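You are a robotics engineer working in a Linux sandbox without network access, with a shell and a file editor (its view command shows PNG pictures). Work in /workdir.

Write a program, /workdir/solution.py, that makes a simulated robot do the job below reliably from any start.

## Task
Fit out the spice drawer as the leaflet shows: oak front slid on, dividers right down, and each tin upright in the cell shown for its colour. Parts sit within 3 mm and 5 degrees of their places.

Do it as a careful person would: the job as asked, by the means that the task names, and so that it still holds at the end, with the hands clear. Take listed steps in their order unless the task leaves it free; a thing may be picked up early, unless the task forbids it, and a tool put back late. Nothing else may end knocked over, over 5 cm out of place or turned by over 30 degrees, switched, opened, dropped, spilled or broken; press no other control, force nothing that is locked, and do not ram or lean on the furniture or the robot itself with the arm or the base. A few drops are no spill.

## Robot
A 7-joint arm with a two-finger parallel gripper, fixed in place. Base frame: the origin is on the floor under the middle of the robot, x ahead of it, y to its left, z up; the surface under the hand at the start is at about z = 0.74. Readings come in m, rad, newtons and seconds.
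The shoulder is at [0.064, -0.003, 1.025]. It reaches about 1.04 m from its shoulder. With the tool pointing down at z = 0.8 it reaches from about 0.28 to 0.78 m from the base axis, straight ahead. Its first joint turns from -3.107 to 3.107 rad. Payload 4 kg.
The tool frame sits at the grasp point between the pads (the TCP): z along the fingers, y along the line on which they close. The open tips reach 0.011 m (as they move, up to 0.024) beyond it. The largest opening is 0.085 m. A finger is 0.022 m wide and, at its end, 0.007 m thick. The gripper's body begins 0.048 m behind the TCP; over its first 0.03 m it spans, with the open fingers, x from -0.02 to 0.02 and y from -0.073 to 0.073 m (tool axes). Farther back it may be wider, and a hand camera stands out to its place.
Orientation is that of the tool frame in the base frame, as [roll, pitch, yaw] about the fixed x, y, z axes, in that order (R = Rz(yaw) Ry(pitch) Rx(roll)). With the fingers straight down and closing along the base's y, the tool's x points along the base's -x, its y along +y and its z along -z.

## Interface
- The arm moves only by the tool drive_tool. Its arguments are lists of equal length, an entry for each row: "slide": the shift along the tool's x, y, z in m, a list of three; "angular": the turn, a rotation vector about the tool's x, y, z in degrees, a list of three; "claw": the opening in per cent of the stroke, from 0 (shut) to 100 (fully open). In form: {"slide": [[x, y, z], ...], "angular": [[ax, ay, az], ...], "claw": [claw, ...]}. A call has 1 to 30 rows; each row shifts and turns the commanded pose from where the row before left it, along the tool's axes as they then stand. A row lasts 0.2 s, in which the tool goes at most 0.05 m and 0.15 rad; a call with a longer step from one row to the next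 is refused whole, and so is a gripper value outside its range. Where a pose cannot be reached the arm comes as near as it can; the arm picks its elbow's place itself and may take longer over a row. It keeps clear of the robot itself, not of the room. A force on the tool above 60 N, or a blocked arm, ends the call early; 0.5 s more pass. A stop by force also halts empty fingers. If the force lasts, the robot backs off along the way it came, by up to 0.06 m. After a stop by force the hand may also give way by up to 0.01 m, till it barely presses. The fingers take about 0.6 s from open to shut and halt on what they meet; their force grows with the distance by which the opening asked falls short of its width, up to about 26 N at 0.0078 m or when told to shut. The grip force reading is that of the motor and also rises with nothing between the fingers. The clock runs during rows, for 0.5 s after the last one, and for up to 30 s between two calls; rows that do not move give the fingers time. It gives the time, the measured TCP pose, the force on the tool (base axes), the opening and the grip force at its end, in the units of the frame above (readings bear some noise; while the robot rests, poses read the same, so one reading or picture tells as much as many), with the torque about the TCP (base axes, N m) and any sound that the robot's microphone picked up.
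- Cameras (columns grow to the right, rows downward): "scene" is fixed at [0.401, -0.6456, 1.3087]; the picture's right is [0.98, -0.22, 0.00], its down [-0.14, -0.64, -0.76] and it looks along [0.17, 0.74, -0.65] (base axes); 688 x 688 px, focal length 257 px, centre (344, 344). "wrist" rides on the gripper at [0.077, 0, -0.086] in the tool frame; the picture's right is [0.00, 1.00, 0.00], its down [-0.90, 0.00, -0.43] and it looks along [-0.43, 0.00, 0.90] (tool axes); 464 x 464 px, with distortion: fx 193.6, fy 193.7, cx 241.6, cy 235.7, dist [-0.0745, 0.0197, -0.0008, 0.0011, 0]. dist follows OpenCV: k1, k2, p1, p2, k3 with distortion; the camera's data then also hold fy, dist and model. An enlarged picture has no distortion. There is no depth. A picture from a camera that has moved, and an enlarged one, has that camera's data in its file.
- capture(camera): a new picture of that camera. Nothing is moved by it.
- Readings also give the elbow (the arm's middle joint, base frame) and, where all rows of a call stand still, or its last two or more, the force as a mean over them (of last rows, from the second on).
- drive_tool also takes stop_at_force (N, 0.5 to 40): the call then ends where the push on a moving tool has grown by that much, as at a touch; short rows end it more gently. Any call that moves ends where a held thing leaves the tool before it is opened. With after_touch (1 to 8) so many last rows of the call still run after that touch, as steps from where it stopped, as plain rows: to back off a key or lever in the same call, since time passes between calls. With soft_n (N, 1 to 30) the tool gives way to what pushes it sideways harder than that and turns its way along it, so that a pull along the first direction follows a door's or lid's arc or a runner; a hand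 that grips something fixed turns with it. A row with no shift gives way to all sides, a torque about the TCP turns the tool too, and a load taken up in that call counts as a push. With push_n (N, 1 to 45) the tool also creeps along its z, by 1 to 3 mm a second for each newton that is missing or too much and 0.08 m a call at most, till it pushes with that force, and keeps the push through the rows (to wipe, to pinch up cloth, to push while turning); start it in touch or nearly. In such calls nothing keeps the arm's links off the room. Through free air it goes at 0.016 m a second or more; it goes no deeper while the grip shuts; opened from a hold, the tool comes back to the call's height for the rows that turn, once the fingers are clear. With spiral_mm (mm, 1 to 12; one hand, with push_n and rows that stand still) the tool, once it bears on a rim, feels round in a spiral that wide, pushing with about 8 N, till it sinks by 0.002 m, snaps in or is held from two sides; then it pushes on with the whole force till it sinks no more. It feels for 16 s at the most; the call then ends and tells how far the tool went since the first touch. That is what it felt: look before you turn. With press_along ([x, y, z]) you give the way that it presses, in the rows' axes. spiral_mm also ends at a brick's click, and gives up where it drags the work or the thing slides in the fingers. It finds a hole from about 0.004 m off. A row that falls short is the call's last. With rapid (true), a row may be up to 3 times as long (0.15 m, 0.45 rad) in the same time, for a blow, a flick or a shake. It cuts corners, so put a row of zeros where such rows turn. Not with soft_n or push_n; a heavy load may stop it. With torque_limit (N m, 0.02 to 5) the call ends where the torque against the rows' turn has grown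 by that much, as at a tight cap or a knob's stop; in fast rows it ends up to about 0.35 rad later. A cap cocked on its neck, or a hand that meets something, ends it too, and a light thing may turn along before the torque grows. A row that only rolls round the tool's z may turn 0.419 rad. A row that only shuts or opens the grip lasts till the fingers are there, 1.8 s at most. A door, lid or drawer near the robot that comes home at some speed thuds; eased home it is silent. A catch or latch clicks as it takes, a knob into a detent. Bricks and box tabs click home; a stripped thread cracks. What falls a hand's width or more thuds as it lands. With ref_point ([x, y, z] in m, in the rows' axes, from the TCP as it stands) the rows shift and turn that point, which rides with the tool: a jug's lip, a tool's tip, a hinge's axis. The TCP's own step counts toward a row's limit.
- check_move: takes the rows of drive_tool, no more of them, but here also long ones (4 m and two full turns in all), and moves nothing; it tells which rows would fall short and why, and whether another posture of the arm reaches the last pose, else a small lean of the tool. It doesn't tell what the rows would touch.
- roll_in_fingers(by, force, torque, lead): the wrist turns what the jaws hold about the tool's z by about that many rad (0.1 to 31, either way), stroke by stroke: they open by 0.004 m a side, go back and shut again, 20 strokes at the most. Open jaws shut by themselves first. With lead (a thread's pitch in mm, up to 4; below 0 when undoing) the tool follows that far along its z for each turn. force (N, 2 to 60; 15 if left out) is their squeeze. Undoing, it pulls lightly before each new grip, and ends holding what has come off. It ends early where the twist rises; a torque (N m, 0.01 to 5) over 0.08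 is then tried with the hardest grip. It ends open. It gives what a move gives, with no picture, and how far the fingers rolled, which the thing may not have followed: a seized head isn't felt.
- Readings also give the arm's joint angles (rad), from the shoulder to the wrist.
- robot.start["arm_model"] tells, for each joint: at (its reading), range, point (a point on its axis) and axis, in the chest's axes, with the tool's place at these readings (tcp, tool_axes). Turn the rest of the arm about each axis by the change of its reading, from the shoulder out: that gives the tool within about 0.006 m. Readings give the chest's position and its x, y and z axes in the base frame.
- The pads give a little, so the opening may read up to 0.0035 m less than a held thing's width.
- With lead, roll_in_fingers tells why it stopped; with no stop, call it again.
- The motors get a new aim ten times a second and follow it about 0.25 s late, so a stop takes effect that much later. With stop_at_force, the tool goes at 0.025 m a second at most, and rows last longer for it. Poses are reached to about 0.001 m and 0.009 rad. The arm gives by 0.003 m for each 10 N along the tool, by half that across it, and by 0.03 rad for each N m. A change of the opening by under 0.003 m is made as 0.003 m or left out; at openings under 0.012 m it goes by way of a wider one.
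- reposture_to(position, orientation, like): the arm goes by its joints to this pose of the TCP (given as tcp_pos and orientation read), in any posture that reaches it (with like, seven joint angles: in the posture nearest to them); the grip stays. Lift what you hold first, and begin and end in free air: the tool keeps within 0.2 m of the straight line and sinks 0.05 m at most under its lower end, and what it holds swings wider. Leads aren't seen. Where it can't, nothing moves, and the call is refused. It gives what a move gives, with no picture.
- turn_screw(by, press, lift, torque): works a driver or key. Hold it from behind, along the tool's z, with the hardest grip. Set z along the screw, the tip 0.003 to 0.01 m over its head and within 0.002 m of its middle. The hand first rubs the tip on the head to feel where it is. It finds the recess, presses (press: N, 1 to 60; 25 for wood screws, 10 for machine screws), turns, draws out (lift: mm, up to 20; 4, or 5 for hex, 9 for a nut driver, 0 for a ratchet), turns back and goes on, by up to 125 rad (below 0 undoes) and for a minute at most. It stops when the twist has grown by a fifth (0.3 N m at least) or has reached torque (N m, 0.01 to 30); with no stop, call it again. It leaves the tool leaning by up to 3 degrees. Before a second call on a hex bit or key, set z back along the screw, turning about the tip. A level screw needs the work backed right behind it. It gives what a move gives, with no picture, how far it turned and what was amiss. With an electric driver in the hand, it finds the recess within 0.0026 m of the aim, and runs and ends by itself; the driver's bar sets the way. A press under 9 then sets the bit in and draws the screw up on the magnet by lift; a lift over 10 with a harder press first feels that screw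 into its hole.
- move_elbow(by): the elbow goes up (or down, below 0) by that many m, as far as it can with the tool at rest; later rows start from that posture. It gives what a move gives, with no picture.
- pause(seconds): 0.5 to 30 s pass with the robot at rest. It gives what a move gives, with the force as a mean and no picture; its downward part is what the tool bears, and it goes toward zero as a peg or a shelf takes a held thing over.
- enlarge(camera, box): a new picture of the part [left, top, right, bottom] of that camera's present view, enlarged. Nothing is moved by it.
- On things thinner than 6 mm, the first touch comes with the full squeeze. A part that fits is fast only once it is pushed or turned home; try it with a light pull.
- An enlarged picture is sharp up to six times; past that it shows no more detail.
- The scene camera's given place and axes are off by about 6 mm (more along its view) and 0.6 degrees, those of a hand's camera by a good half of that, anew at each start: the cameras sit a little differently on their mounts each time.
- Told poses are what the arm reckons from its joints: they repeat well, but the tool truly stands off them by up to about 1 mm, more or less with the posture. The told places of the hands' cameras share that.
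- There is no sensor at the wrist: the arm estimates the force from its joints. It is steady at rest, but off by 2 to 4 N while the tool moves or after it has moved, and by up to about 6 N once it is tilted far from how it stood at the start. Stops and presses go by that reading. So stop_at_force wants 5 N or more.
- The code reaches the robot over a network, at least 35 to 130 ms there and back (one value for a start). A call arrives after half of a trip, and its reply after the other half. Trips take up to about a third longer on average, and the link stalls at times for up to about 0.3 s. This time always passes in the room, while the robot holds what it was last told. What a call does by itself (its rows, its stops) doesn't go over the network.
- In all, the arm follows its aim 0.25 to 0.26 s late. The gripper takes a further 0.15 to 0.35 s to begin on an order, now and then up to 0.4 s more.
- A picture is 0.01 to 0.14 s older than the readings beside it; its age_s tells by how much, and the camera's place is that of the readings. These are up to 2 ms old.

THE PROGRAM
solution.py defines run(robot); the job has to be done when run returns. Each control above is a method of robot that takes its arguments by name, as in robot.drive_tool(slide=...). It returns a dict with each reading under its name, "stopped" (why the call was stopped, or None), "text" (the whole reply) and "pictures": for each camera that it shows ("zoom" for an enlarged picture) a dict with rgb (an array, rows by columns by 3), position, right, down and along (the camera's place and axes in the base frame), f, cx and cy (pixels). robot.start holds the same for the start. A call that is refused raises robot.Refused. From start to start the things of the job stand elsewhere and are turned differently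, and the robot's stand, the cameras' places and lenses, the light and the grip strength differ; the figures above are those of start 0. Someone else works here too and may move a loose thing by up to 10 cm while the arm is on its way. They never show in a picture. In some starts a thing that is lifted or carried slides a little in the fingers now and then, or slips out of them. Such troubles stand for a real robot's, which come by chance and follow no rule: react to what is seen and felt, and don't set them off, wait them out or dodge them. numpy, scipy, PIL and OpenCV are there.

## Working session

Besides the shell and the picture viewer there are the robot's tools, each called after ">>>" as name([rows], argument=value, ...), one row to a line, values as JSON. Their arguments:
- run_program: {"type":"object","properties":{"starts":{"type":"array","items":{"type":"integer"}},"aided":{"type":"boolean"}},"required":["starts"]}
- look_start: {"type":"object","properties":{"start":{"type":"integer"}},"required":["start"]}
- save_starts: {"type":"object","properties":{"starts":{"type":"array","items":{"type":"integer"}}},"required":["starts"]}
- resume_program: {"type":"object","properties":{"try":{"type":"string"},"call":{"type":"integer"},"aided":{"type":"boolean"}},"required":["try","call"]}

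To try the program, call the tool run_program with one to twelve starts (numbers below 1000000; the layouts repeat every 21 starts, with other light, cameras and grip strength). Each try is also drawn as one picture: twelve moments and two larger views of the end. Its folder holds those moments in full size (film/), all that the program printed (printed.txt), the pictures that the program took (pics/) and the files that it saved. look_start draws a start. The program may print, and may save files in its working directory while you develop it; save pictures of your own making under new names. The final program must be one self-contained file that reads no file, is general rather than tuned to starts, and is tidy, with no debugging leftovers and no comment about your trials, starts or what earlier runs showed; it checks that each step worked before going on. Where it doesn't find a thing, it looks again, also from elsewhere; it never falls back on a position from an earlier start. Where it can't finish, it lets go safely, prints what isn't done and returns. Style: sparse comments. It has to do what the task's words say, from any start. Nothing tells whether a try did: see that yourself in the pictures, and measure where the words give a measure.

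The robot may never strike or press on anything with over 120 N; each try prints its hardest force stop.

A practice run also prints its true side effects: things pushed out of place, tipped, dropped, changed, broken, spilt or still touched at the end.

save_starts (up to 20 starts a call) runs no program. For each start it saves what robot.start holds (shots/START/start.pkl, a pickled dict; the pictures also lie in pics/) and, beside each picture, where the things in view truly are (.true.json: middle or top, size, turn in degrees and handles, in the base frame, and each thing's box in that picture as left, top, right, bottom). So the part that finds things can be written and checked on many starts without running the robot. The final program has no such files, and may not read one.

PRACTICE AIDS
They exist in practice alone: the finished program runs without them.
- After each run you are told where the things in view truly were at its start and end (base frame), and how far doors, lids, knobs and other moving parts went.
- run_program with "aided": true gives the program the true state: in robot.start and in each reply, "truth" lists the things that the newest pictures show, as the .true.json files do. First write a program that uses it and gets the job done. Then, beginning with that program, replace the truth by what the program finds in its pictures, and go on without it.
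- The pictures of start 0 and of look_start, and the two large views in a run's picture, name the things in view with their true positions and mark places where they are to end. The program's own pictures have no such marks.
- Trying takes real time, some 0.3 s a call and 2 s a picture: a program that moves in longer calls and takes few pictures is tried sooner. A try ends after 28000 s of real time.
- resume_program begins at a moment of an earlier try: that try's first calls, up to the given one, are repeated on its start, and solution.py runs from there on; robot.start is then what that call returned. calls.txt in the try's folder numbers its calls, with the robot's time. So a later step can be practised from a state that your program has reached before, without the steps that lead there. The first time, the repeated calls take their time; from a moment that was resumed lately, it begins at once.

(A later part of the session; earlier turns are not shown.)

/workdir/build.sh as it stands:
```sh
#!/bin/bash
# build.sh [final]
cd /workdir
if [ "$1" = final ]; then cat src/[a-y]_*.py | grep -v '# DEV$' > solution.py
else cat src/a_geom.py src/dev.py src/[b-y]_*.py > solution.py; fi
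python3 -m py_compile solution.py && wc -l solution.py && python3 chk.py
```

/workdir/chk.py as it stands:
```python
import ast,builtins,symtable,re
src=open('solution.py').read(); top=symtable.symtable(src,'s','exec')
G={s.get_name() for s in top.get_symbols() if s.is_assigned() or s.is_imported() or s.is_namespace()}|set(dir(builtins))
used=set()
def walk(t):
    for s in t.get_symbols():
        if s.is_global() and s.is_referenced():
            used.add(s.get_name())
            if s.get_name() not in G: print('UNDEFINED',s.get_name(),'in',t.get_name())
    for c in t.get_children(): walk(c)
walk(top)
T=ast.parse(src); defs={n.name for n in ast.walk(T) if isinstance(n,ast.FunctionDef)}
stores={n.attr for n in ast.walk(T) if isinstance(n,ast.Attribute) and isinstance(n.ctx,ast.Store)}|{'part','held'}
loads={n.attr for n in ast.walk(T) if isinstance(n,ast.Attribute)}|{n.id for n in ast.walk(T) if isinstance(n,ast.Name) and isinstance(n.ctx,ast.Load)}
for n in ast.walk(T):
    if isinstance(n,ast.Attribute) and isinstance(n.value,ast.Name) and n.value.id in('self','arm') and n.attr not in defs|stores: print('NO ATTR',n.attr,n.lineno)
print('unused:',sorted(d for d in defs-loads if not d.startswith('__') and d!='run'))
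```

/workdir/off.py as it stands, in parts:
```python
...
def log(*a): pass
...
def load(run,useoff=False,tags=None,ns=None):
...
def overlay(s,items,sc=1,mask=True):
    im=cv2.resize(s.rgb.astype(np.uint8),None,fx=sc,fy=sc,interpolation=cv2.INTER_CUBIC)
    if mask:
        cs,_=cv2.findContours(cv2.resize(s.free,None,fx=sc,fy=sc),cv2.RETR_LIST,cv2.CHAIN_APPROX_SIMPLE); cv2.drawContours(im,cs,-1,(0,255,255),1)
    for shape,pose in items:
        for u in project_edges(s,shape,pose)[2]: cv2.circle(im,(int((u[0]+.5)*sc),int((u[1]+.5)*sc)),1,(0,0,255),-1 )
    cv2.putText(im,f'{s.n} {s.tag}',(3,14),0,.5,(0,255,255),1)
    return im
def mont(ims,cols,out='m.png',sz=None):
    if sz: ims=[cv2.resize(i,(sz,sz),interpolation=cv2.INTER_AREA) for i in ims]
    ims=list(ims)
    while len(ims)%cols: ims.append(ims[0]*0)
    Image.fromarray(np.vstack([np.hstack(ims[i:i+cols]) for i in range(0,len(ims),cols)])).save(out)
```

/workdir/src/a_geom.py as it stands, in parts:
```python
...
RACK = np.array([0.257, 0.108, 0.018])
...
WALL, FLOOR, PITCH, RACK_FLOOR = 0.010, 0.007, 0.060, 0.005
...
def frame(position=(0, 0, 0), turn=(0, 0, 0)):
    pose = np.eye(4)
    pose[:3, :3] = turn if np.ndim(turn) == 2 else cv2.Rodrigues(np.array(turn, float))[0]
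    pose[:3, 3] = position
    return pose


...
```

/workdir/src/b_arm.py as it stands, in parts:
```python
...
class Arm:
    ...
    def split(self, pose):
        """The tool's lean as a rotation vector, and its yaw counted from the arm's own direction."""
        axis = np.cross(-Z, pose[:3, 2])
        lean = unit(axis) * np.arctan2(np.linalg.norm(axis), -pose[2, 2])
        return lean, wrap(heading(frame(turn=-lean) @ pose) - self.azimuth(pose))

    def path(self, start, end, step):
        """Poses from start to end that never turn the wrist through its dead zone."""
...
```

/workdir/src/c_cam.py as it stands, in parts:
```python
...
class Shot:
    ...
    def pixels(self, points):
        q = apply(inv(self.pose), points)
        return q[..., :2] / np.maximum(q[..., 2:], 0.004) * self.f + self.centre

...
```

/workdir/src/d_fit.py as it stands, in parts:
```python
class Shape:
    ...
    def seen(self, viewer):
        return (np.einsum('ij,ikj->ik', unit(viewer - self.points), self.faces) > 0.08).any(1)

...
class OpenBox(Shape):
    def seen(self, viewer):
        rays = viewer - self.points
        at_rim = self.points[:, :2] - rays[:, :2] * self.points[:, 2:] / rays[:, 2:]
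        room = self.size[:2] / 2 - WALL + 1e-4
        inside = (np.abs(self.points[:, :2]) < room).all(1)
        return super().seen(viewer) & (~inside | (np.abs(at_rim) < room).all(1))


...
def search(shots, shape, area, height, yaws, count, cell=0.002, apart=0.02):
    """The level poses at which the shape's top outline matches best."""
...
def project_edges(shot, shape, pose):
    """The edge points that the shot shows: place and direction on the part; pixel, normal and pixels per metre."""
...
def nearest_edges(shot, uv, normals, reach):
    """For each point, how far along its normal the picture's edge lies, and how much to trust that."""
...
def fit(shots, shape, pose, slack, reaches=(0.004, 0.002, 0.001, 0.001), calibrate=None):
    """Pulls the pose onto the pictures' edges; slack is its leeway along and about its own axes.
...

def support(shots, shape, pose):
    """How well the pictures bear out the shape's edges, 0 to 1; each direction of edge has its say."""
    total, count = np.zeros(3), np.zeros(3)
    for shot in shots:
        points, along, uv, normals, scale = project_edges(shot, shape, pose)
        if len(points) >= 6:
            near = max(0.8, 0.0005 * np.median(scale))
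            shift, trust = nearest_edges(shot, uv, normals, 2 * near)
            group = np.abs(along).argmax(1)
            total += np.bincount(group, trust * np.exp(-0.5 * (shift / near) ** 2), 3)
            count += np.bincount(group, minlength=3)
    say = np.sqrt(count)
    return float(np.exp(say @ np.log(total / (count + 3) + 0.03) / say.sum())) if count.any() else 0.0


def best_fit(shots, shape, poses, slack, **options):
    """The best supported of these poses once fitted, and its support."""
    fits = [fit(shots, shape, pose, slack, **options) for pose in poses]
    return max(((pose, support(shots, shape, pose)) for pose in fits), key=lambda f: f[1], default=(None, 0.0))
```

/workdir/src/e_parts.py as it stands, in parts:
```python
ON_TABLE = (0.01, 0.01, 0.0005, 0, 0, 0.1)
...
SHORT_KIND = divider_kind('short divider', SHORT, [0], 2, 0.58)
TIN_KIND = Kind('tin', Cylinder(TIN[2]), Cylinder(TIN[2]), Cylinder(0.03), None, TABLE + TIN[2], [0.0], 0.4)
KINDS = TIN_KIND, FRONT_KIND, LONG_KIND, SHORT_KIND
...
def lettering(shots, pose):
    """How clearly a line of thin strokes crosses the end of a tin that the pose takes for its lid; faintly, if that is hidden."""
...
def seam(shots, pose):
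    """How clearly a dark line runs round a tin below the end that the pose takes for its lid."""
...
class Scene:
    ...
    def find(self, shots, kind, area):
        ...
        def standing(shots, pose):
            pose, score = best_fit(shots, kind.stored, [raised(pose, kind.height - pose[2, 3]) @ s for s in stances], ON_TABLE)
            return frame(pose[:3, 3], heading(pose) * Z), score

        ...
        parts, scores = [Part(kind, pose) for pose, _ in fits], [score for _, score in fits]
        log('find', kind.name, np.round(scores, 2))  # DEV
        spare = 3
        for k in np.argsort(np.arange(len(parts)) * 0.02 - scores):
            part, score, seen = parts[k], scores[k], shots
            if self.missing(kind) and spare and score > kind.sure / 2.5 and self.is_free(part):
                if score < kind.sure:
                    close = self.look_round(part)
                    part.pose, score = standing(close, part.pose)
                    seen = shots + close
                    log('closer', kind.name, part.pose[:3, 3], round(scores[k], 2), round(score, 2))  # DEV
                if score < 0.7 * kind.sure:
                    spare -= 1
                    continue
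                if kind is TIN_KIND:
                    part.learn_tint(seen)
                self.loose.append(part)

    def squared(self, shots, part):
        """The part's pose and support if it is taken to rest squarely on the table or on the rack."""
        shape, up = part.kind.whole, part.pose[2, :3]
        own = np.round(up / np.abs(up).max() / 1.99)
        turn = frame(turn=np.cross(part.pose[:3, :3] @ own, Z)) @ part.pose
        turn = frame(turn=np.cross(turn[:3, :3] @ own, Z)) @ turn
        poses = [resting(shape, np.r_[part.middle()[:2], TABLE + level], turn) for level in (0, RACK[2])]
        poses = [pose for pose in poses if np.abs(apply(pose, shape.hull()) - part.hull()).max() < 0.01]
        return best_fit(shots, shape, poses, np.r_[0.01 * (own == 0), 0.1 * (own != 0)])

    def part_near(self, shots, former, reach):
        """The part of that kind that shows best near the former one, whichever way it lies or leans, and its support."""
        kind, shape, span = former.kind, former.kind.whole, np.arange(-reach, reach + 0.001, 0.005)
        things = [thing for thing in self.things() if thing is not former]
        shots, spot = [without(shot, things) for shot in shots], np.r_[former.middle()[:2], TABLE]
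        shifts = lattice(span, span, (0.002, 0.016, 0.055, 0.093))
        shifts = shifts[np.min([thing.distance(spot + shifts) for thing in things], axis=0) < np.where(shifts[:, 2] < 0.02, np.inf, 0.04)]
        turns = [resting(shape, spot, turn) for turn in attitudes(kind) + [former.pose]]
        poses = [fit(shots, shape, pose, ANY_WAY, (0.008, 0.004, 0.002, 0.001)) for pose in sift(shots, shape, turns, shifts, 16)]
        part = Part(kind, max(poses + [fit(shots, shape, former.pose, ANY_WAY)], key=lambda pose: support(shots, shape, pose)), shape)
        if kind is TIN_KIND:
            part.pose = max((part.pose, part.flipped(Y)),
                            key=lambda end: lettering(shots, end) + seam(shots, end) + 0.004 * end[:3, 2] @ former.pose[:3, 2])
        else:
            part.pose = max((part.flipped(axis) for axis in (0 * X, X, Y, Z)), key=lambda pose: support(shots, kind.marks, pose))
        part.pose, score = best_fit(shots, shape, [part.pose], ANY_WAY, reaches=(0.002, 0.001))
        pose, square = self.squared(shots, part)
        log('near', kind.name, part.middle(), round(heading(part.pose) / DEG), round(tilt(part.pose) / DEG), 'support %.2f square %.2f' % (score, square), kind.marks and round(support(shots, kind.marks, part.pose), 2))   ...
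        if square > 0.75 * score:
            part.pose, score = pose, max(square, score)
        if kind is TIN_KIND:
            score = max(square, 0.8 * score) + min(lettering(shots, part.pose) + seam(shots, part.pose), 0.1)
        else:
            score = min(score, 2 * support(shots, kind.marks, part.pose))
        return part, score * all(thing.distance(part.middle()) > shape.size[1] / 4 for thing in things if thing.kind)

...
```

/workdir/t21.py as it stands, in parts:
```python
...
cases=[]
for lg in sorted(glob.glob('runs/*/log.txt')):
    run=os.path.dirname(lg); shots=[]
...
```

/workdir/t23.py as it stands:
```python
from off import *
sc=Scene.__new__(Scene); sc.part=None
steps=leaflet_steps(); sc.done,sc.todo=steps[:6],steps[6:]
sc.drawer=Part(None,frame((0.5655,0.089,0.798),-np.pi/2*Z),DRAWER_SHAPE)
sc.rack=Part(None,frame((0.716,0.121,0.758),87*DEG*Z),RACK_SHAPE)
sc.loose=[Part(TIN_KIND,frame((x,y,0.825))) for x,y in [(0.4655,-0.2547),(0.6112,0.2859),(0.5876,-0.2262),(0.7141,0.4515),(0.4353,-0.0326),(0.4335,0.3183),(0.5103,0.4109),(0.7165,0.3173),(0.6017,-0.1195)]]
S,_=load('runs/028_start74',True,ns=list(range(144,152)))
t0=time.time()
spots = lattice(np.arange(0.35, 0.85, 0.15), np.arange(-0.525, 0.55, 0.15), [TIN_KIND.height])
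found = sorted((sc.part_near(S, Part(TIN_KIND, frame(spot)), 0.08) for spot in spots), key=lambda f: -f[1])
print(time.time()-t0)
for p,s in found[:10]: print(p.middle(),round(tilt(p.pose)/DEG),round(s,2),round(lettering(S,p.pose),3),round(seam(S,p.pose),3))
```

```bash
cd /workdir; awk '/on purpose/{f=1} f' runs/029_start2/log.txt | grep -v '^   go\|^== \|^   shot\|part tin' | cut -c1-150 | head -24; echo; grep -v '^   go\|^== \|^   shot' runs/029_start74/log.txt | cut -c1-150 | sed -n '20,200p' | grep -v 'part short\|part long' | head -70
```

```text
TROUBLE (made on purpose) 123.5
drawer far [ 0.5678 -0.0595  0.7977] 0.63
find tin [0.72 0.58 0.62 0.71 0.67 0.49 0.52 0.44 0.39 0.47 0.15 0.09 0.16 0.2  0.1  0.14 0.09 0.21]
closer tin [0.4186 0.277  0.8252] 0.39 0.44
find oak front [0.51 0.12 0.19 0.16 0.18 0.17 0.16 0.15 0.11]
find long divider [0.5  0.34 0.32 0.28 0.25 0.31 0.26 0.21 0.28]
find short divider [0.71 0.5  0.54 0.48 0.48 0.35 0.39 0.36 0.26 0.42 0.34 0.24]
closer short divider [0.7509 0.0539 0.789 ] 0.54 0.39
closer short divider [ 0.7504 -0.0959  0.7886] 0.5 0.48
closer short divider [ 0.7121 -0.0968  0.789 ] 0.48 0.52
near short divider [0.7511 0.0547 0.7666] 90 2 support 0.43 square 0.31 0.3
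near short divider [0.751  0.0545 0.7666] 90 2 support 0.34 square 0.27 0.16
  part oak front [ 0.7755 -0.3065  0.8323] 99.0 0 
  part long divider [ 0.7881 -0.0207  0.7889] 89.9 0 
  part short divider [0.7124 0.0548 0.7891] 89.9 0 
  part short divider [ 0.7504 -0.0959  0.7886] 89.9 0 
  part short divider [ 0.7121 -0.0968  0.789 ] 89.9 0 
  part short divider [0.7516 0.0544 0.784 ] 90.0 0 
grasp oak front 0.42 [ 0.7746 -0.3009  0.8286] yaw 99 lean [-23.701  -3.775   0.   ] 0.018 0.046 pad [ 5.662  0.    -3.673]
pre [ 0.7746 -0.3068  0.8322] moved [-0.859 -0.325 -0.01 ] 0.12 support 0.6
grasp oak front 0.42 [ 0.7737 -0.3012  0.8286] yaw 99 lean [-23.693  -3.824   0.   ] 0.018 0.046 pad [ 5.662  0.    -3.673]
hold [-0.302  0.413 -0.019] [0.002 0.004 0.163] 0.37
hold [-0.392  0.195 -0.047] [-0.009  0.003 -0.018] 0.55
drawer now [-0.199  0.129 -0.   ] [0.    0.    0.077] 0.7

  part tin [0.7167 0.3185 0.8252] -0.0 0 thyme
  part tin [0.6277 0.4467 0.825 ] 0.0 0 cinnamon
  part oak front [ 0.737  -0.1795  0.8322] 61.6 0 
grasp tin 0.0 [0.5104 0.4117 0.8191] yaw 42 lean [-0. -0.  0.] 0.048 0.072 pad [ 0.     0.    -5.917]
pre [0.5105 0.4129 0.825 ] moved [ 0.092  1.14  -0.049] -0.0 support 0.44
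grasp tin 0.0 [0.5105 0.4129 0.8191] yaw 42 lean [-0. -0.  0.] 0.048 0.072 pad [ 0.     0.    -5.917]
grasp tin 0.0 [ 0.4354 -0.0329  0.819 ] yaw -5 lean [-0.  0.  0.] 0.048 0.072 pad [ 0.     0.    -5.917]
pre [ 0.4348 -0.0333  0.8249] moved [-0.505 -0.403 -0.06 ] -0.0 support 0.59
grasp tin 0.0 [ 0.4348 -0.0333  0.819 ] yaw -5 lean [-0. -0.  0.] 0.048 0.072 pad [ 0.     0.    -5.917]
mess the arm did not get where it was sent
aside [ 0.435 -0.355  0.825] 0.0 lean (array([-0.,  0.,  0.]), np.float64(-0.027216051361311333))
lower left 12.2
TROUBLE (made on purpose) 189.2
drawer far [0.5675 0.09   0.7983] 0.61
find tin [0.59 0.58 0.62 0.57 0.51 0.43 0.44 0.49 0.41 0.5  0.18 0.13 0.09 0.13 0.17 0.1  0.15 0.07]
find oak front [0.49 0.19 0.11 0.11 0.2  0.19 0.17 0.17 0.12]
find long divider [0.44 0.26 0.3  0.22 0.2  0.27 0.25 0.24 0.26]
closer long divider [0.7542 0.119  0.7889] 0.44 0.46
find short divider [0.64 0.57 0.56 0.56 0.42 0.35 0.33 0.44 0.42 0.37 0.23 0.28]
closer short divider [0.6744 0.0472 0.7887] 0.57 0.61
closer short divider [0.7122 0.0447 0.7886] 0.56 0.59
closer short divider [0.6826 0.1992 0.7885] 0.56 0.67
  part tin [ 0.4657 -0.2543  0.8251] -0.0 0 turmeric
  part tin [0.6111 0.2862 0.8253] 0.0 0 mace
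  part tin [ 0.6334 -0.135   0.8252] -0.0 0 ginger
  part tin [ 0.5871 -0.2267  0.8252] 0.0 0 nutmeg
  part tin [0.7142 0.4523 0.825 ] 0.0 0 poppy seed
  part tin [0.4333 0.3191 0.825 ] 0.0 0 paprika
  part tin [0.5179 0.428  0.825 ] 0.0 0 cloves
  part tin [ 0.4347 -0.3554  0.825 ] 0.0 0 juniper
  part tin [0.6277 0.4463 0.8251] 0.0 0 cinnamon
  part tin [0.7161 0.3175 0.8251] 0.0 0 thyme
  part oak front [ 0.7359 -0.1794  0.8321] 61.4 0 
grasp oak front 0.0 [ 0.7359 -0.1794  0.8261] yaw 61 lean [-0. -0.  0.] 0.018 0.046 pad [ 0.     0.    -6.079]
pre [ 0.7357 -0.1798  0.832 ] moved [-0.193 -0.411 -0.089] 0.33 support 0.6
grasp oak front 0.0 [ 0.7357 -0.1798  0.826 ] yaw 62 lean [-0.  0.  0.] 0.018 0.046 pad [ 0.     0.    -6.079]
hold [ 0.925  0.023 -0.019] [0.    0.003 0.023] 0.43
hold [ 0.097  0.014 -0.004] [ 0.     0.001 -0.   ] 0.42
drawer now [ 0.705 -0.856 -0.   ] [ 0.    -0.    -0.021] 0.66
lower left -0.9
press left 0.4
drawer now [ 0.294 -0.557 -0.   ] [ 0.     0.    -0.213] 0.72
inspect oak front [0.729 0.218] 0.55
```

```bash
cd /workdir; awk '/on purpose/{f=1} f' runs/029_start2/log.txt | grep 'shot.*round\|^closer' | head -20 | cut -c1-80; grep -h '^closer short' runs/02[0-9]*/log.txt | awk '{print $(NF-1), $NF}' | sort -k2 -n | awk '{printf "%s/%s ", $1,$2}'
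```

```text
   shot 31 round tin
   shot 32 round tin
   shot 33 round tin
closer tin [0.4186 0.277  0.8252] 0.39 0.44
   shot 34 round short divider
   shot 35 round short divider
   shot 36 round short divider
closer short divider [0.7509 0.0539 0.789 ] 0.54 0.39
   shot 37 round short divider
   shot 38 round short divider
   shot 39 round short divider
closer short divider [ 0.7504 -0.0959  0.7886] 0.5 0.48
   shot 40 round short divider
   shot 41 round short divider
   shot 42 round short divider
closer short divider [ 0.7121 -0.0968  0.789 ] 0.48 0.52
   shot 43 round short divider
   shot 44 round short divider
   shot 45 round short divider
0.24/0.12 0.26/0.12 0.28/0.14 0.23/0.16 0.28/0.16 0.28/0.17 0.29/0.17 0.29/0.17 0.29/0.17 0.24/0.18 0.25/0.18 0.28/0.18 0.29/0.18 0.29/0.18 0.36/0.18 0.24/0.19 0.37/0.19 0.25/0.2 0.27/0.2 0.38/0.2 0.39/0.2 0.41/0.21 0.36/0.25 0.38/0.25 0.36/0.27 0.35/0.29 0.35/0.29 0.37/0.29 0.37/0.29 0.38/0.31 0.37/0.32 0.39/0.34 0.55/0.38 0.44/0.39 0.54/0.39 0.39/0.4 0.55/0.41 0.55/0.42 0.57/0.47 0.5/0.48 0.47/0.5 0.4/0.51 0.47/0.51 0.53/0.51 0.48/0.52 0.55/0.54 0.53/0.55 0.53/0.56 0.55/0.56 0.54/0.57 0.51/0.58 0.56/0.58 0.56/0.58 0.57/0.58 0.52/0.59 0.52/0.59 0.56/0.59 0.51/0.6 0.52/0.6 0.56/0.6 0.56/0.6 0.56/0.6 0.44/0.61 0.53/0.61 0.54/0.61 0.56/0.61 0.57/0.61 0.52/0.62 0.53/0.62 0.56/0.62 0.57/0.62 0.53/0.63 0.54/0.63 0.58/0.63 0.47/0.64 0.58/0.64 0.53/0.65 0.55/0.65 0.55/0.66 0.56/0.66 0.57/0.66 0.54/0.67 0.56/0.67 0.57/0.67 0.55/0.68 0.56/0.68 0.53/0.69 0.54/0.69 0.52/0.71 0.56/0.71 0.55/0.73 
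```

```bash
cd /workdir; grep '^closer short' runs/02[0-9]*/log.txt | awk '$NF>0.28 && $NF<0.46' | cut -c6-110; cat > t20.py <<'E'
from off import *
S,_=load('runs/029_start2',True,ns=[34,35,36])
sh=SHORT_KIND.stored
p=frame((0.750,0.055,0.789),np.pi/2*Z)
p=fit(S,sh,p,ON_TABLE); print(p[:3,3],support(S,sh,p))
ims=[]
for s in S:
    pts,along,uv,n,sc=project_edges(s,sh,p)
    near=max(0.8,0.0005*np.median(sc)); shift,trust=nearest_edges(s,uv,n,2*near)
    g=np.abs(along).argmax(1)
    print(s.n,'near %.1f'%near,[(k,int((g==k).sum()),round(float(trust[g==k].mean()),2),round(float(np.abs(shift[g==k]).mean()),2)) for k in range(3) if (g==k).any()])
    im=overlay(s,[(sh,p)],sc=2); c=s.pixels(p[:3,3])*2; x,y=np.clip(c.astype(int)-300,0,im.shape[0]-600)
    ims.append(im[y:y+600,x:x+600])
mont(ims,3,'m.png',sz=520)
E
python3 t20.py
```

```text
022_start2/log.txt:closer short divider [ 0.7116 -0.0965  0.7888] 0.39 0.4
022_start2/log.txt:closer short divider [ 0.7116 -0.0966  0.7886] 0.44 0.39
023_start6/log.txt:closer short divider [ 0.701  -0.0631  0.789 ] 0.39 0.34
024_start0/log.txt:closer short divider [ 0.7502 -0.0856  0.789 ] 0.37 0.32
024_start0/log.txt:closer short divider [ 0.7502 -0.0854  0.789 ] 0.38 0.31
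024_start1/log.txt:closer short divider [ 0.7608 -0.0507  0.7888] 0.55 0.38
024_start1/log.txt:closer short divider [ 0.7603 -0.0508  0.789 ] 0.55 0.41
024_start1/log.txt:closer short divider [ 0.7603 -0.0509  0.789 ] 0.55 0.42
024_start4/log.txt:closer short divider [ 0.7245 -0.1567  0.7891] 0.37 0.29
024_start4/log.txt:closer short divider [ 0.7244 -0.1563  0.7887] 0.37 0.29
024_start4/log.txt:closer short divider [ 0.7245 -0.1566  0.7888] 0.35 0.29
024_start4/log.txt:closer short divider [ 0.7244 -0.1566  0.7891] 0.35 0.29
029_start2/log.txt:closer short divider [0.7509 0.0539 0.789 ] 0.54 0.39
[0.7509 0.0539 0.789 ] 0.38534807589556036
34 near 1.0 [(0, 80, 0.84, 0.41), (1, 8, 0.49, 1.68), (2, 23, 0.55, 1.47)]
35 near 0.9 [(0, 80, 0.75, 0.32), (1, 8, 0.0, 2.75), (2, 18, 0.3, 2.51)]
36 near 1.0 [(0, 80, 0.79, 2.51), (1, 8, 0.48, 2.72), (2, 27, 0.58, 1.69)]
```

View /workdir/m.png

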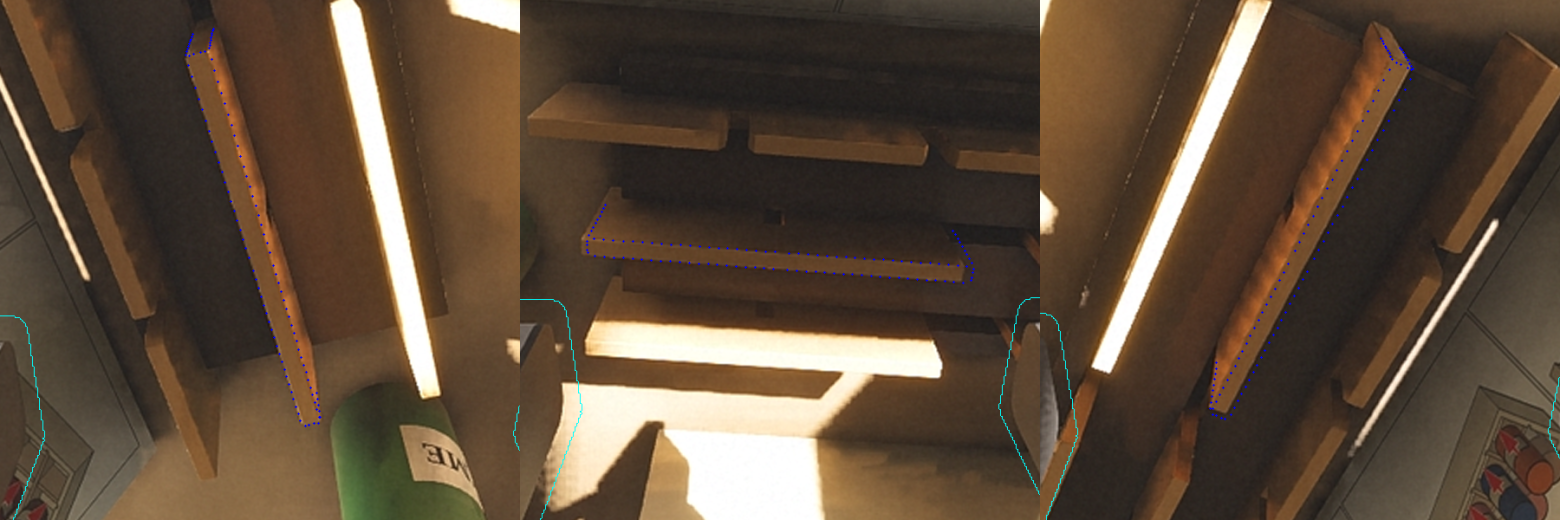

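```bash
cd /workdir; cat > t24.py <<'E'
from off import *
import sys
K={k.name:k for k in KINDS}
def sup2(shots, shape, pose, give):
    total, count = np.zeros(3), np.zeros(3)
    for shot in shots:
        own = fit([shot], shape, pose, (give,)*3+(0,)*3, (0.002, 0.001)) if give else pose
        points, along, uv, normals, scale = project_edges(shot, shape, own)
        if len(points) >= 6:
            near = max(0.8, 0.0005 * np.median(scale))
            shift, trust = nearest_edges(shot, uv, normals, 2 * near)
            group = np.abs(along).argmax(1)
            total += np.bincount(group, trust * np.exp(-0.5 * (shift / near) ** 2), 3)
            count += np.bincount(group, minlength=3)
    say = np.sqrt(count)
    return float(np.exp(say @ np.log(total / (count + 3) + 0.03) / say.sum())) if count.any() else 0.0
cases=[]
for lg in sorted(glob.glob('runs/*/log.txt')):
    run=os.path.dirname(lg); shots=[]; seen=set()
    if int(run[5:8])<20: continue
    for l in open(lg):
        if l.startswith('   shot'): shots=(shots+[int(l.split()[1])]) if 'round' in l else []
        elif l.startswith('closer'):
            m=re.match(r'closer (.*?) \[(.*?)\] (\S+) (\S+)',l); p=np.array(m[2].split(),float); key=(m[1],round(p[0],2),round(p[1],2))
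            if key not in seen: cases.append((run,shots[-3:],m[1],p,float(m[3]),float(m[4])))
            seen.add(key); shots=[]
print(len(cases))
def work(c):
    run,ns,name,p,far,cl=c; kind=K[name]
    S,_=load(run,True,ns=ns)
    poses=search(S,kind.stored,(p[0]-.004,p[0]+.004,p[1]-.004,p[1]+.004),kind.height,kind.yaws,1)
    if not poses: return c,None
    pose,sc=best_fit(S,kind.stored,poses,ON_TABLE)
    return c,[sup2(S,kind.stored,pose,g) for g in (0,0.0005,0.001,0.002)]
from multiprocessing import Pool
with Pool(2) as P: R=P.map(work,cases)
pickle.dump(R,open('closer.pkl','wb'))
for name in K:
    print(name)
    print(' | '.join('%s %.2f:'%(c[0][6:].replace('_start','/'),c[4])+' '.join('%d'%round(100*x) for x in r) for c,r in sorted([x for x in R if x[1] and x[0][2]==name],key=lambda x:x[1][0])))
E
OMP_NUM_THREADS=1 timeout 570 python3 t24.py
```

```text
107
tin
29/60 0.19:5 5 5 5 | 28/59 0.22:5 5 5 5 | 28/74 0.20:6 6 5 5 | 29/59 0.19:9 9 9 10 | 28/59 0.20:9 10 10 10 | 29/60 0.18:12 12 12 12 | 25/13 0.19:12 12 13 13 | 25/13 0.19:13 13 13 13 | 28/59 0.38:34 35 38 47 | 25/13 0.36:35 36 37 38 | 22/2 0.37:37 39 44 47 | 20/54 0.40:41 42 42 43 | 29/59 0.37:42 43 46 49 | 29/59 0.34:42 43 44 44 | 23/2 0.39:42 46 47 48 | 28/59 0.34:42 43 43 43 | 25/13 0.39:43 45 47 47 | 29/2 0.39:46 46 47 47 | 20/48 0.39:50 50 51 51 | 20/48 0.39:52 54 56 57 | 28/74 0.40:53 54 55 56 | 25/13 0.39:54 55 57 57 | 28/74 0.37:55 55 55 55 | 23/2 0.39:57 57 57 58
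oak front
23/6 0.16:6 6 6 6 | 23/6 0.17:6 6 6 6 | 23/1 0.17:9 9 9 9 | 28/60 0.22:9 9 9 9 | 20/48 0.25:10 10 10 10 | 28/60 0.21:11 11 11 13 | 23/6 0.21:11 11 12 13 | 28/60 0.19:14 14 14 14 | 28/74 0.17:14 14 14 14 | 28/74 0.19:15 15 15 15 | 28/74 0.18:15 16 16 16 | 23/1 0.20:16 16 16 16 | 23/1 0.22:17 17 17 17 | 23/2 0.35:56 58 60 66 | 29/59 0.36:62 64 64 65 | 28/59 0.39:63 64 64 65
long divider
24/4 0.19:6 6 6 6 | 24/4 0.20:14 14 14 17 | 24/4 0.19:14 15 14 15 | 24/4 0.24:21 21 21 21 | 24/0 0.29:22 22 22 22 | 24/0 0.27:26 26 26 26 | 24/0 0.32:29 30 30 30 | 24/0 0.29:30 31 31 31 | 22/2 0.42:34 35 38 42 | 23/2 0.43:41 42 43 45 | 29/59 0.36:42 43 44 44 | 28/59 0.41:42 42 42 44 | 29/74 0.43:42 43 45 49 | 28/74 0.44:43 44 46 48 | 20/48 0.43:51 52 52 52 | 28/75 0.45:53 57 57 58
short divider
24/0 0.24:13 13 14 14 | 24/7 0.28:14 14 14 14 | 24/4 0.26:14 14 16 17 | 24/4 0.29:14 15 15 15 | 24/4 0.29:15 15 15 15 | 24/4 0.25:16 16 16 16 | 24/4 0.24:21 20 20 21 | 24/4 0.37:21 22 22 22 | 24/1 0.55:38 39 41 43 | 22/2 0.39:40 41 51 53 | 23/6 0.27:44 45 45 46 | 29/2 0.57:48 59 60 62 | 29/2 0.50:48 60 62 65 | 22/2 0.47:49 57 60 61 | 22/2 0.40:50 59 61 65 | 29/2 0.48:51 56 57 60 | 28/74 0.53:52 57 60 65 | 23/2 0.53:54 55 57 59 | 23/2 0.47:54 64 65 66 | 29/74 0.54:56 65 67 69 | 28/59 0.55:57 63 64 67 | 28/59 0.55:58 59 58 59 | 20/48 0.57:58 65 66 66 | 24/3 0.56:58 58 59 60 | 23/2 0.51:58 64 65 67 | 28/74 0.56:58 61 64 68 | 28/59 0.52:59 66 67 69 | 29/74 0.56:59 60 62 65 | 29/74 0.52:59 61 62 65 | 29/74 0.52:60 61 63 68 | 28/74 0.56:60 62 64 69 | 29/59 0.44:61 64 65 66 | 28/74 0.54:61 64 67 69 | 29/74 0.52:62 68 71 76 | 28/74 0.56:62 66 72 77 | 20/48 0.56:62 63 63 64 | 28/74 0.53:63 65 67 69 | 29/59 0.53:65 67 68 68 | 28/75 0.56:65 69 70 75 | 25/13 0.55:66 67 68 68 | 24/0 0.57:66 68 69 70 | 24/0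 0.37:66 68 69 75 | 29/59 0.54:67 68 68 69 | 20/44 0.56:68 69 75 77 | 28/75 0.56:71 75 76 79 | 23/0 0.52:71 72 72 73 | 23/6 0.39:75 75 74 75
```

```bash
cd /workdir; python3 - <<'E'
p='src/d_fit.py'; s=open(p).read()
s=s.replace('''def support(shots, shape, pose):
    """How well the pictures bear out the shape's edges, 0 to 1; each direction of edge has its say."""
    total, count = np.zeros(3), np.zeros(3)
    for shot in shots:
''','''def as_each_shows(shots, shape, pose):
    """The pose shifted a little to suit each shot, since views from far apart never quite agree."""
    return [fit([shot], shape, pose, (0.002, 0.002, 0.002, 0, 0, 0), (0.002, 0.001)) for shot in shots]


def support(shots, shape, poses):
    """How well the pictures bear out the shape's edges at one pose, or one for each, from 0 to 1."""
    total, count = np.zeros(3), np.zeros(3)
    for shot, pose in zip(shots, np.broadcast_to(poses, (len(shots), 4, 4))):
''')
open(p,'w').write(s)
p='src/e_parts.py'; s=open(p).read()
s=s.replace('''                    part.pose, score = standing(close, part.pose)
                    seen = shots + close
''','''                    pose, score = standing(close, part.pose)
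                    score = max(score, support(close, kind.stored, as_each_shows(close, kind.stored, pose)))
                    part.pose, seen = pose, shots + close
''')
s=s.replace("for level in (0, RACK[2])]","for level in (0, RACK_FLOOR, RACK[2])]")
a=s.index("        if square > 0.75 * score:"); b=s.index("        return part, score * all(")
s=s[:a]+'''        flat = square > 0.75 * score
        part.pose = pose if flat else part.pose
        poses = as_each_shows(shots, shape, part.pose)
        score = support(shots, shape, poses)
        if kind is TIN_KIND:
            score = score * (1 if flat else 0.8) + min(lettering(shots, part.pose) + seam(shots, part.pose), 0.1)
        else:
            score = min(score, 2 * support(shots, kind.marks, poses))
        log('  final %.2f' % score)  # DEV
'''+s[b:]
open(p,'w').write(s)
E
sed -n '/def part_near/,/def examine/p' src/e_parts.py; OMP_NUM_THREADS=1 timeout 550 python3 t21.py 2>&1 | awk '{print $1,$2, $(NF-9),$(NF-8),$(NF-7),$(NF-6)}' | cut -c1-60 | paste - - ; timeout 300 python3 t23.py
```

```text
    def part_near(self, shots, former, reach):
        """The part of that kind that shows best near the former one, whichever way it lies or leans, and its support."""
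        kind, shape, span = former.kind, former.kind.whole, np.arange(-reach, reach + 0.001, 0.005)
        things = [thing for thing in self.things() if thing is not former]
        shots, spot = [without(shot, things) for shot in shots], np.r_[former.middle()[:2], TABLE]
        shifts = lattice(span, span, (0.002, 0.016, 0.055, 0.093))
        shifts = shifts[np.min([thing.distance(spot + shifts) for thing in things], axis=0) < np.where(shifts[:, 2] < 0.02, np.inf, 0.04)]
        turns = [resting(shape, spot, turn) for turn in attitudes(kind) + [former.pose]]
        poses = [fit(shots, shape, pose, ANY_WAY, (0.008, 0.004, 0.002, 0.001)) for pose in sift(shots, shape, turns, shifts, 16)]
        part = Part(kind, max(poses + [fit(shots, shape, former.pose, ANY_WAY)], key=lambda pose: support(shots, shape, pose)), shape)
        if kind is TIN_KIND:
            part.pose = max((part.pose, part.flipped(Y)),
                            key=lambda end: lettering(shots, end) + seam(shots, end) + 0.004 * end[:3, 2] @ former.pose[:3, 2])
        else:
            part.pose = max((part.flipped(axis) for axis in (0 * X, X, Y, Z)), key=lambda pose: support(shots, kind.marks, pose))
        part.pose, score = best_fit(shots, shape, [part.pose], ANY_WAY, reaches=(0.002, 0.001))
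        pose, square = self.squared(shots, part)
        log('near', kind.name, part.middle(), round(heading(part.pose) / DEG), round(tilt(part.pose) / DEG), 'support %.2f square %.2f' % (score, square), kind.marks and round(support(shots, kind.marks, part.pose), 2))  # DEV
        flat = square > 0.75 * score
        part.pose = pose if flat else part.pose
        poses = as_each_shows(shots, shape, part.pose)
        score = support(shots, shape, poses)
        if kind is TIN_KIND:
            score = score * (1 if flat else 0.8) + min(lettering(shots, part.pose) + seam(shots, part.pose), 0.1)
        else:
            score = min(score, 2 * support(shots, kind.marks, poses))
        log('  final %.2f' % score)  # DEV
        return part, score * all(thing.distance(part.middle()) > shape.size[1] / 4 for thing in things if thing.kind)

    def examine(self, part):
66.82704997062683
[ 0.3311 -0.4879  0.7916] 77 0.37 0.012 0.0
[ 0.4339 -0.355   0.764 ] 90 0.32 0.009 0.002
[ 0.8663 -0.0551  0.7966] 125 0.32 0.012 0.013
[ 0.4339 -0.355   0.764 ] 90 0.31 0.008 0.002
[ 0.6109 -0.5234  0.7857] 16 0.29 0.038 0.0
[0.8317 0.1653 0.7876] 71 0.29 0.012 0.0
[0.2995 0.3589 0.7956] 62 0.28 0.012 0.0
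[ 0.6782 -0.0004  0.782 ] 90 0.27 0.012 0.027
[ 0.5671 -0.5981  0.7932] 30 0.26 0.009 0.0
[0.3851 0.2367 0.764 ] 90 0.26 0.012 0.0awk: cmd. line:1: (FILENAME=- FNR=1) fatal: attempt to access field -8
```

```bash
cd /workdir; OMP_NUM_THREADS=1 timeout 550 python3 t21.py 2>&1 | grep -o 'was.*now [0-9.]* [0-9]*' | paste - - - - 
```

```text
was 0.54 now 0.56 90	was 0.60 now 0.72 90	was 0.62 now 0.75 0	was 0.62 now 0.72 90
was 0.61 now 0.75 0	was 0.53 now 0.60 90	was 0.59 now 0.65 90	was 0.59 now 0.65 90
was 0.59 now 0.65 90	was 0.61 now 0.64 0	was 0.57 now 0.71 90	was 0.64 now 0.66 0
was 0.64 now 0.78 0	was 0.34 now 0.46 90	was 0.38 now 0.41 89	was 0.31 now 0.36 91
was 0.20 now 0.23 180	was 0.22 now 0.24 90	was 0.17 now 0.16 133	was 0.18 now 0.21 90
was 0.16 now 0.14 146	was 0.13 now 0.17 90	was 0.23 now 0.18 152	was 0.14 now 0.21 81
was 0.21 now 0.17 116	was 0.20 now 0.20 106	was 0.20 now 0.21 90	was 0.20 now 0.19 85
was 0.19 now 0.15 90	was 0.19 now 0.17 120	was 0.19 now 0.23 90	was 0.36 now 0.47 90
was 0.64 now 0.75 0	was 0.56 now 0.67 90	was 0.63 now 0.72 90	was 0.62 now 0.76 0
```

```bash
cd /workdir; ./build.sh
```

```text
1609 solution.py
unused: []
```

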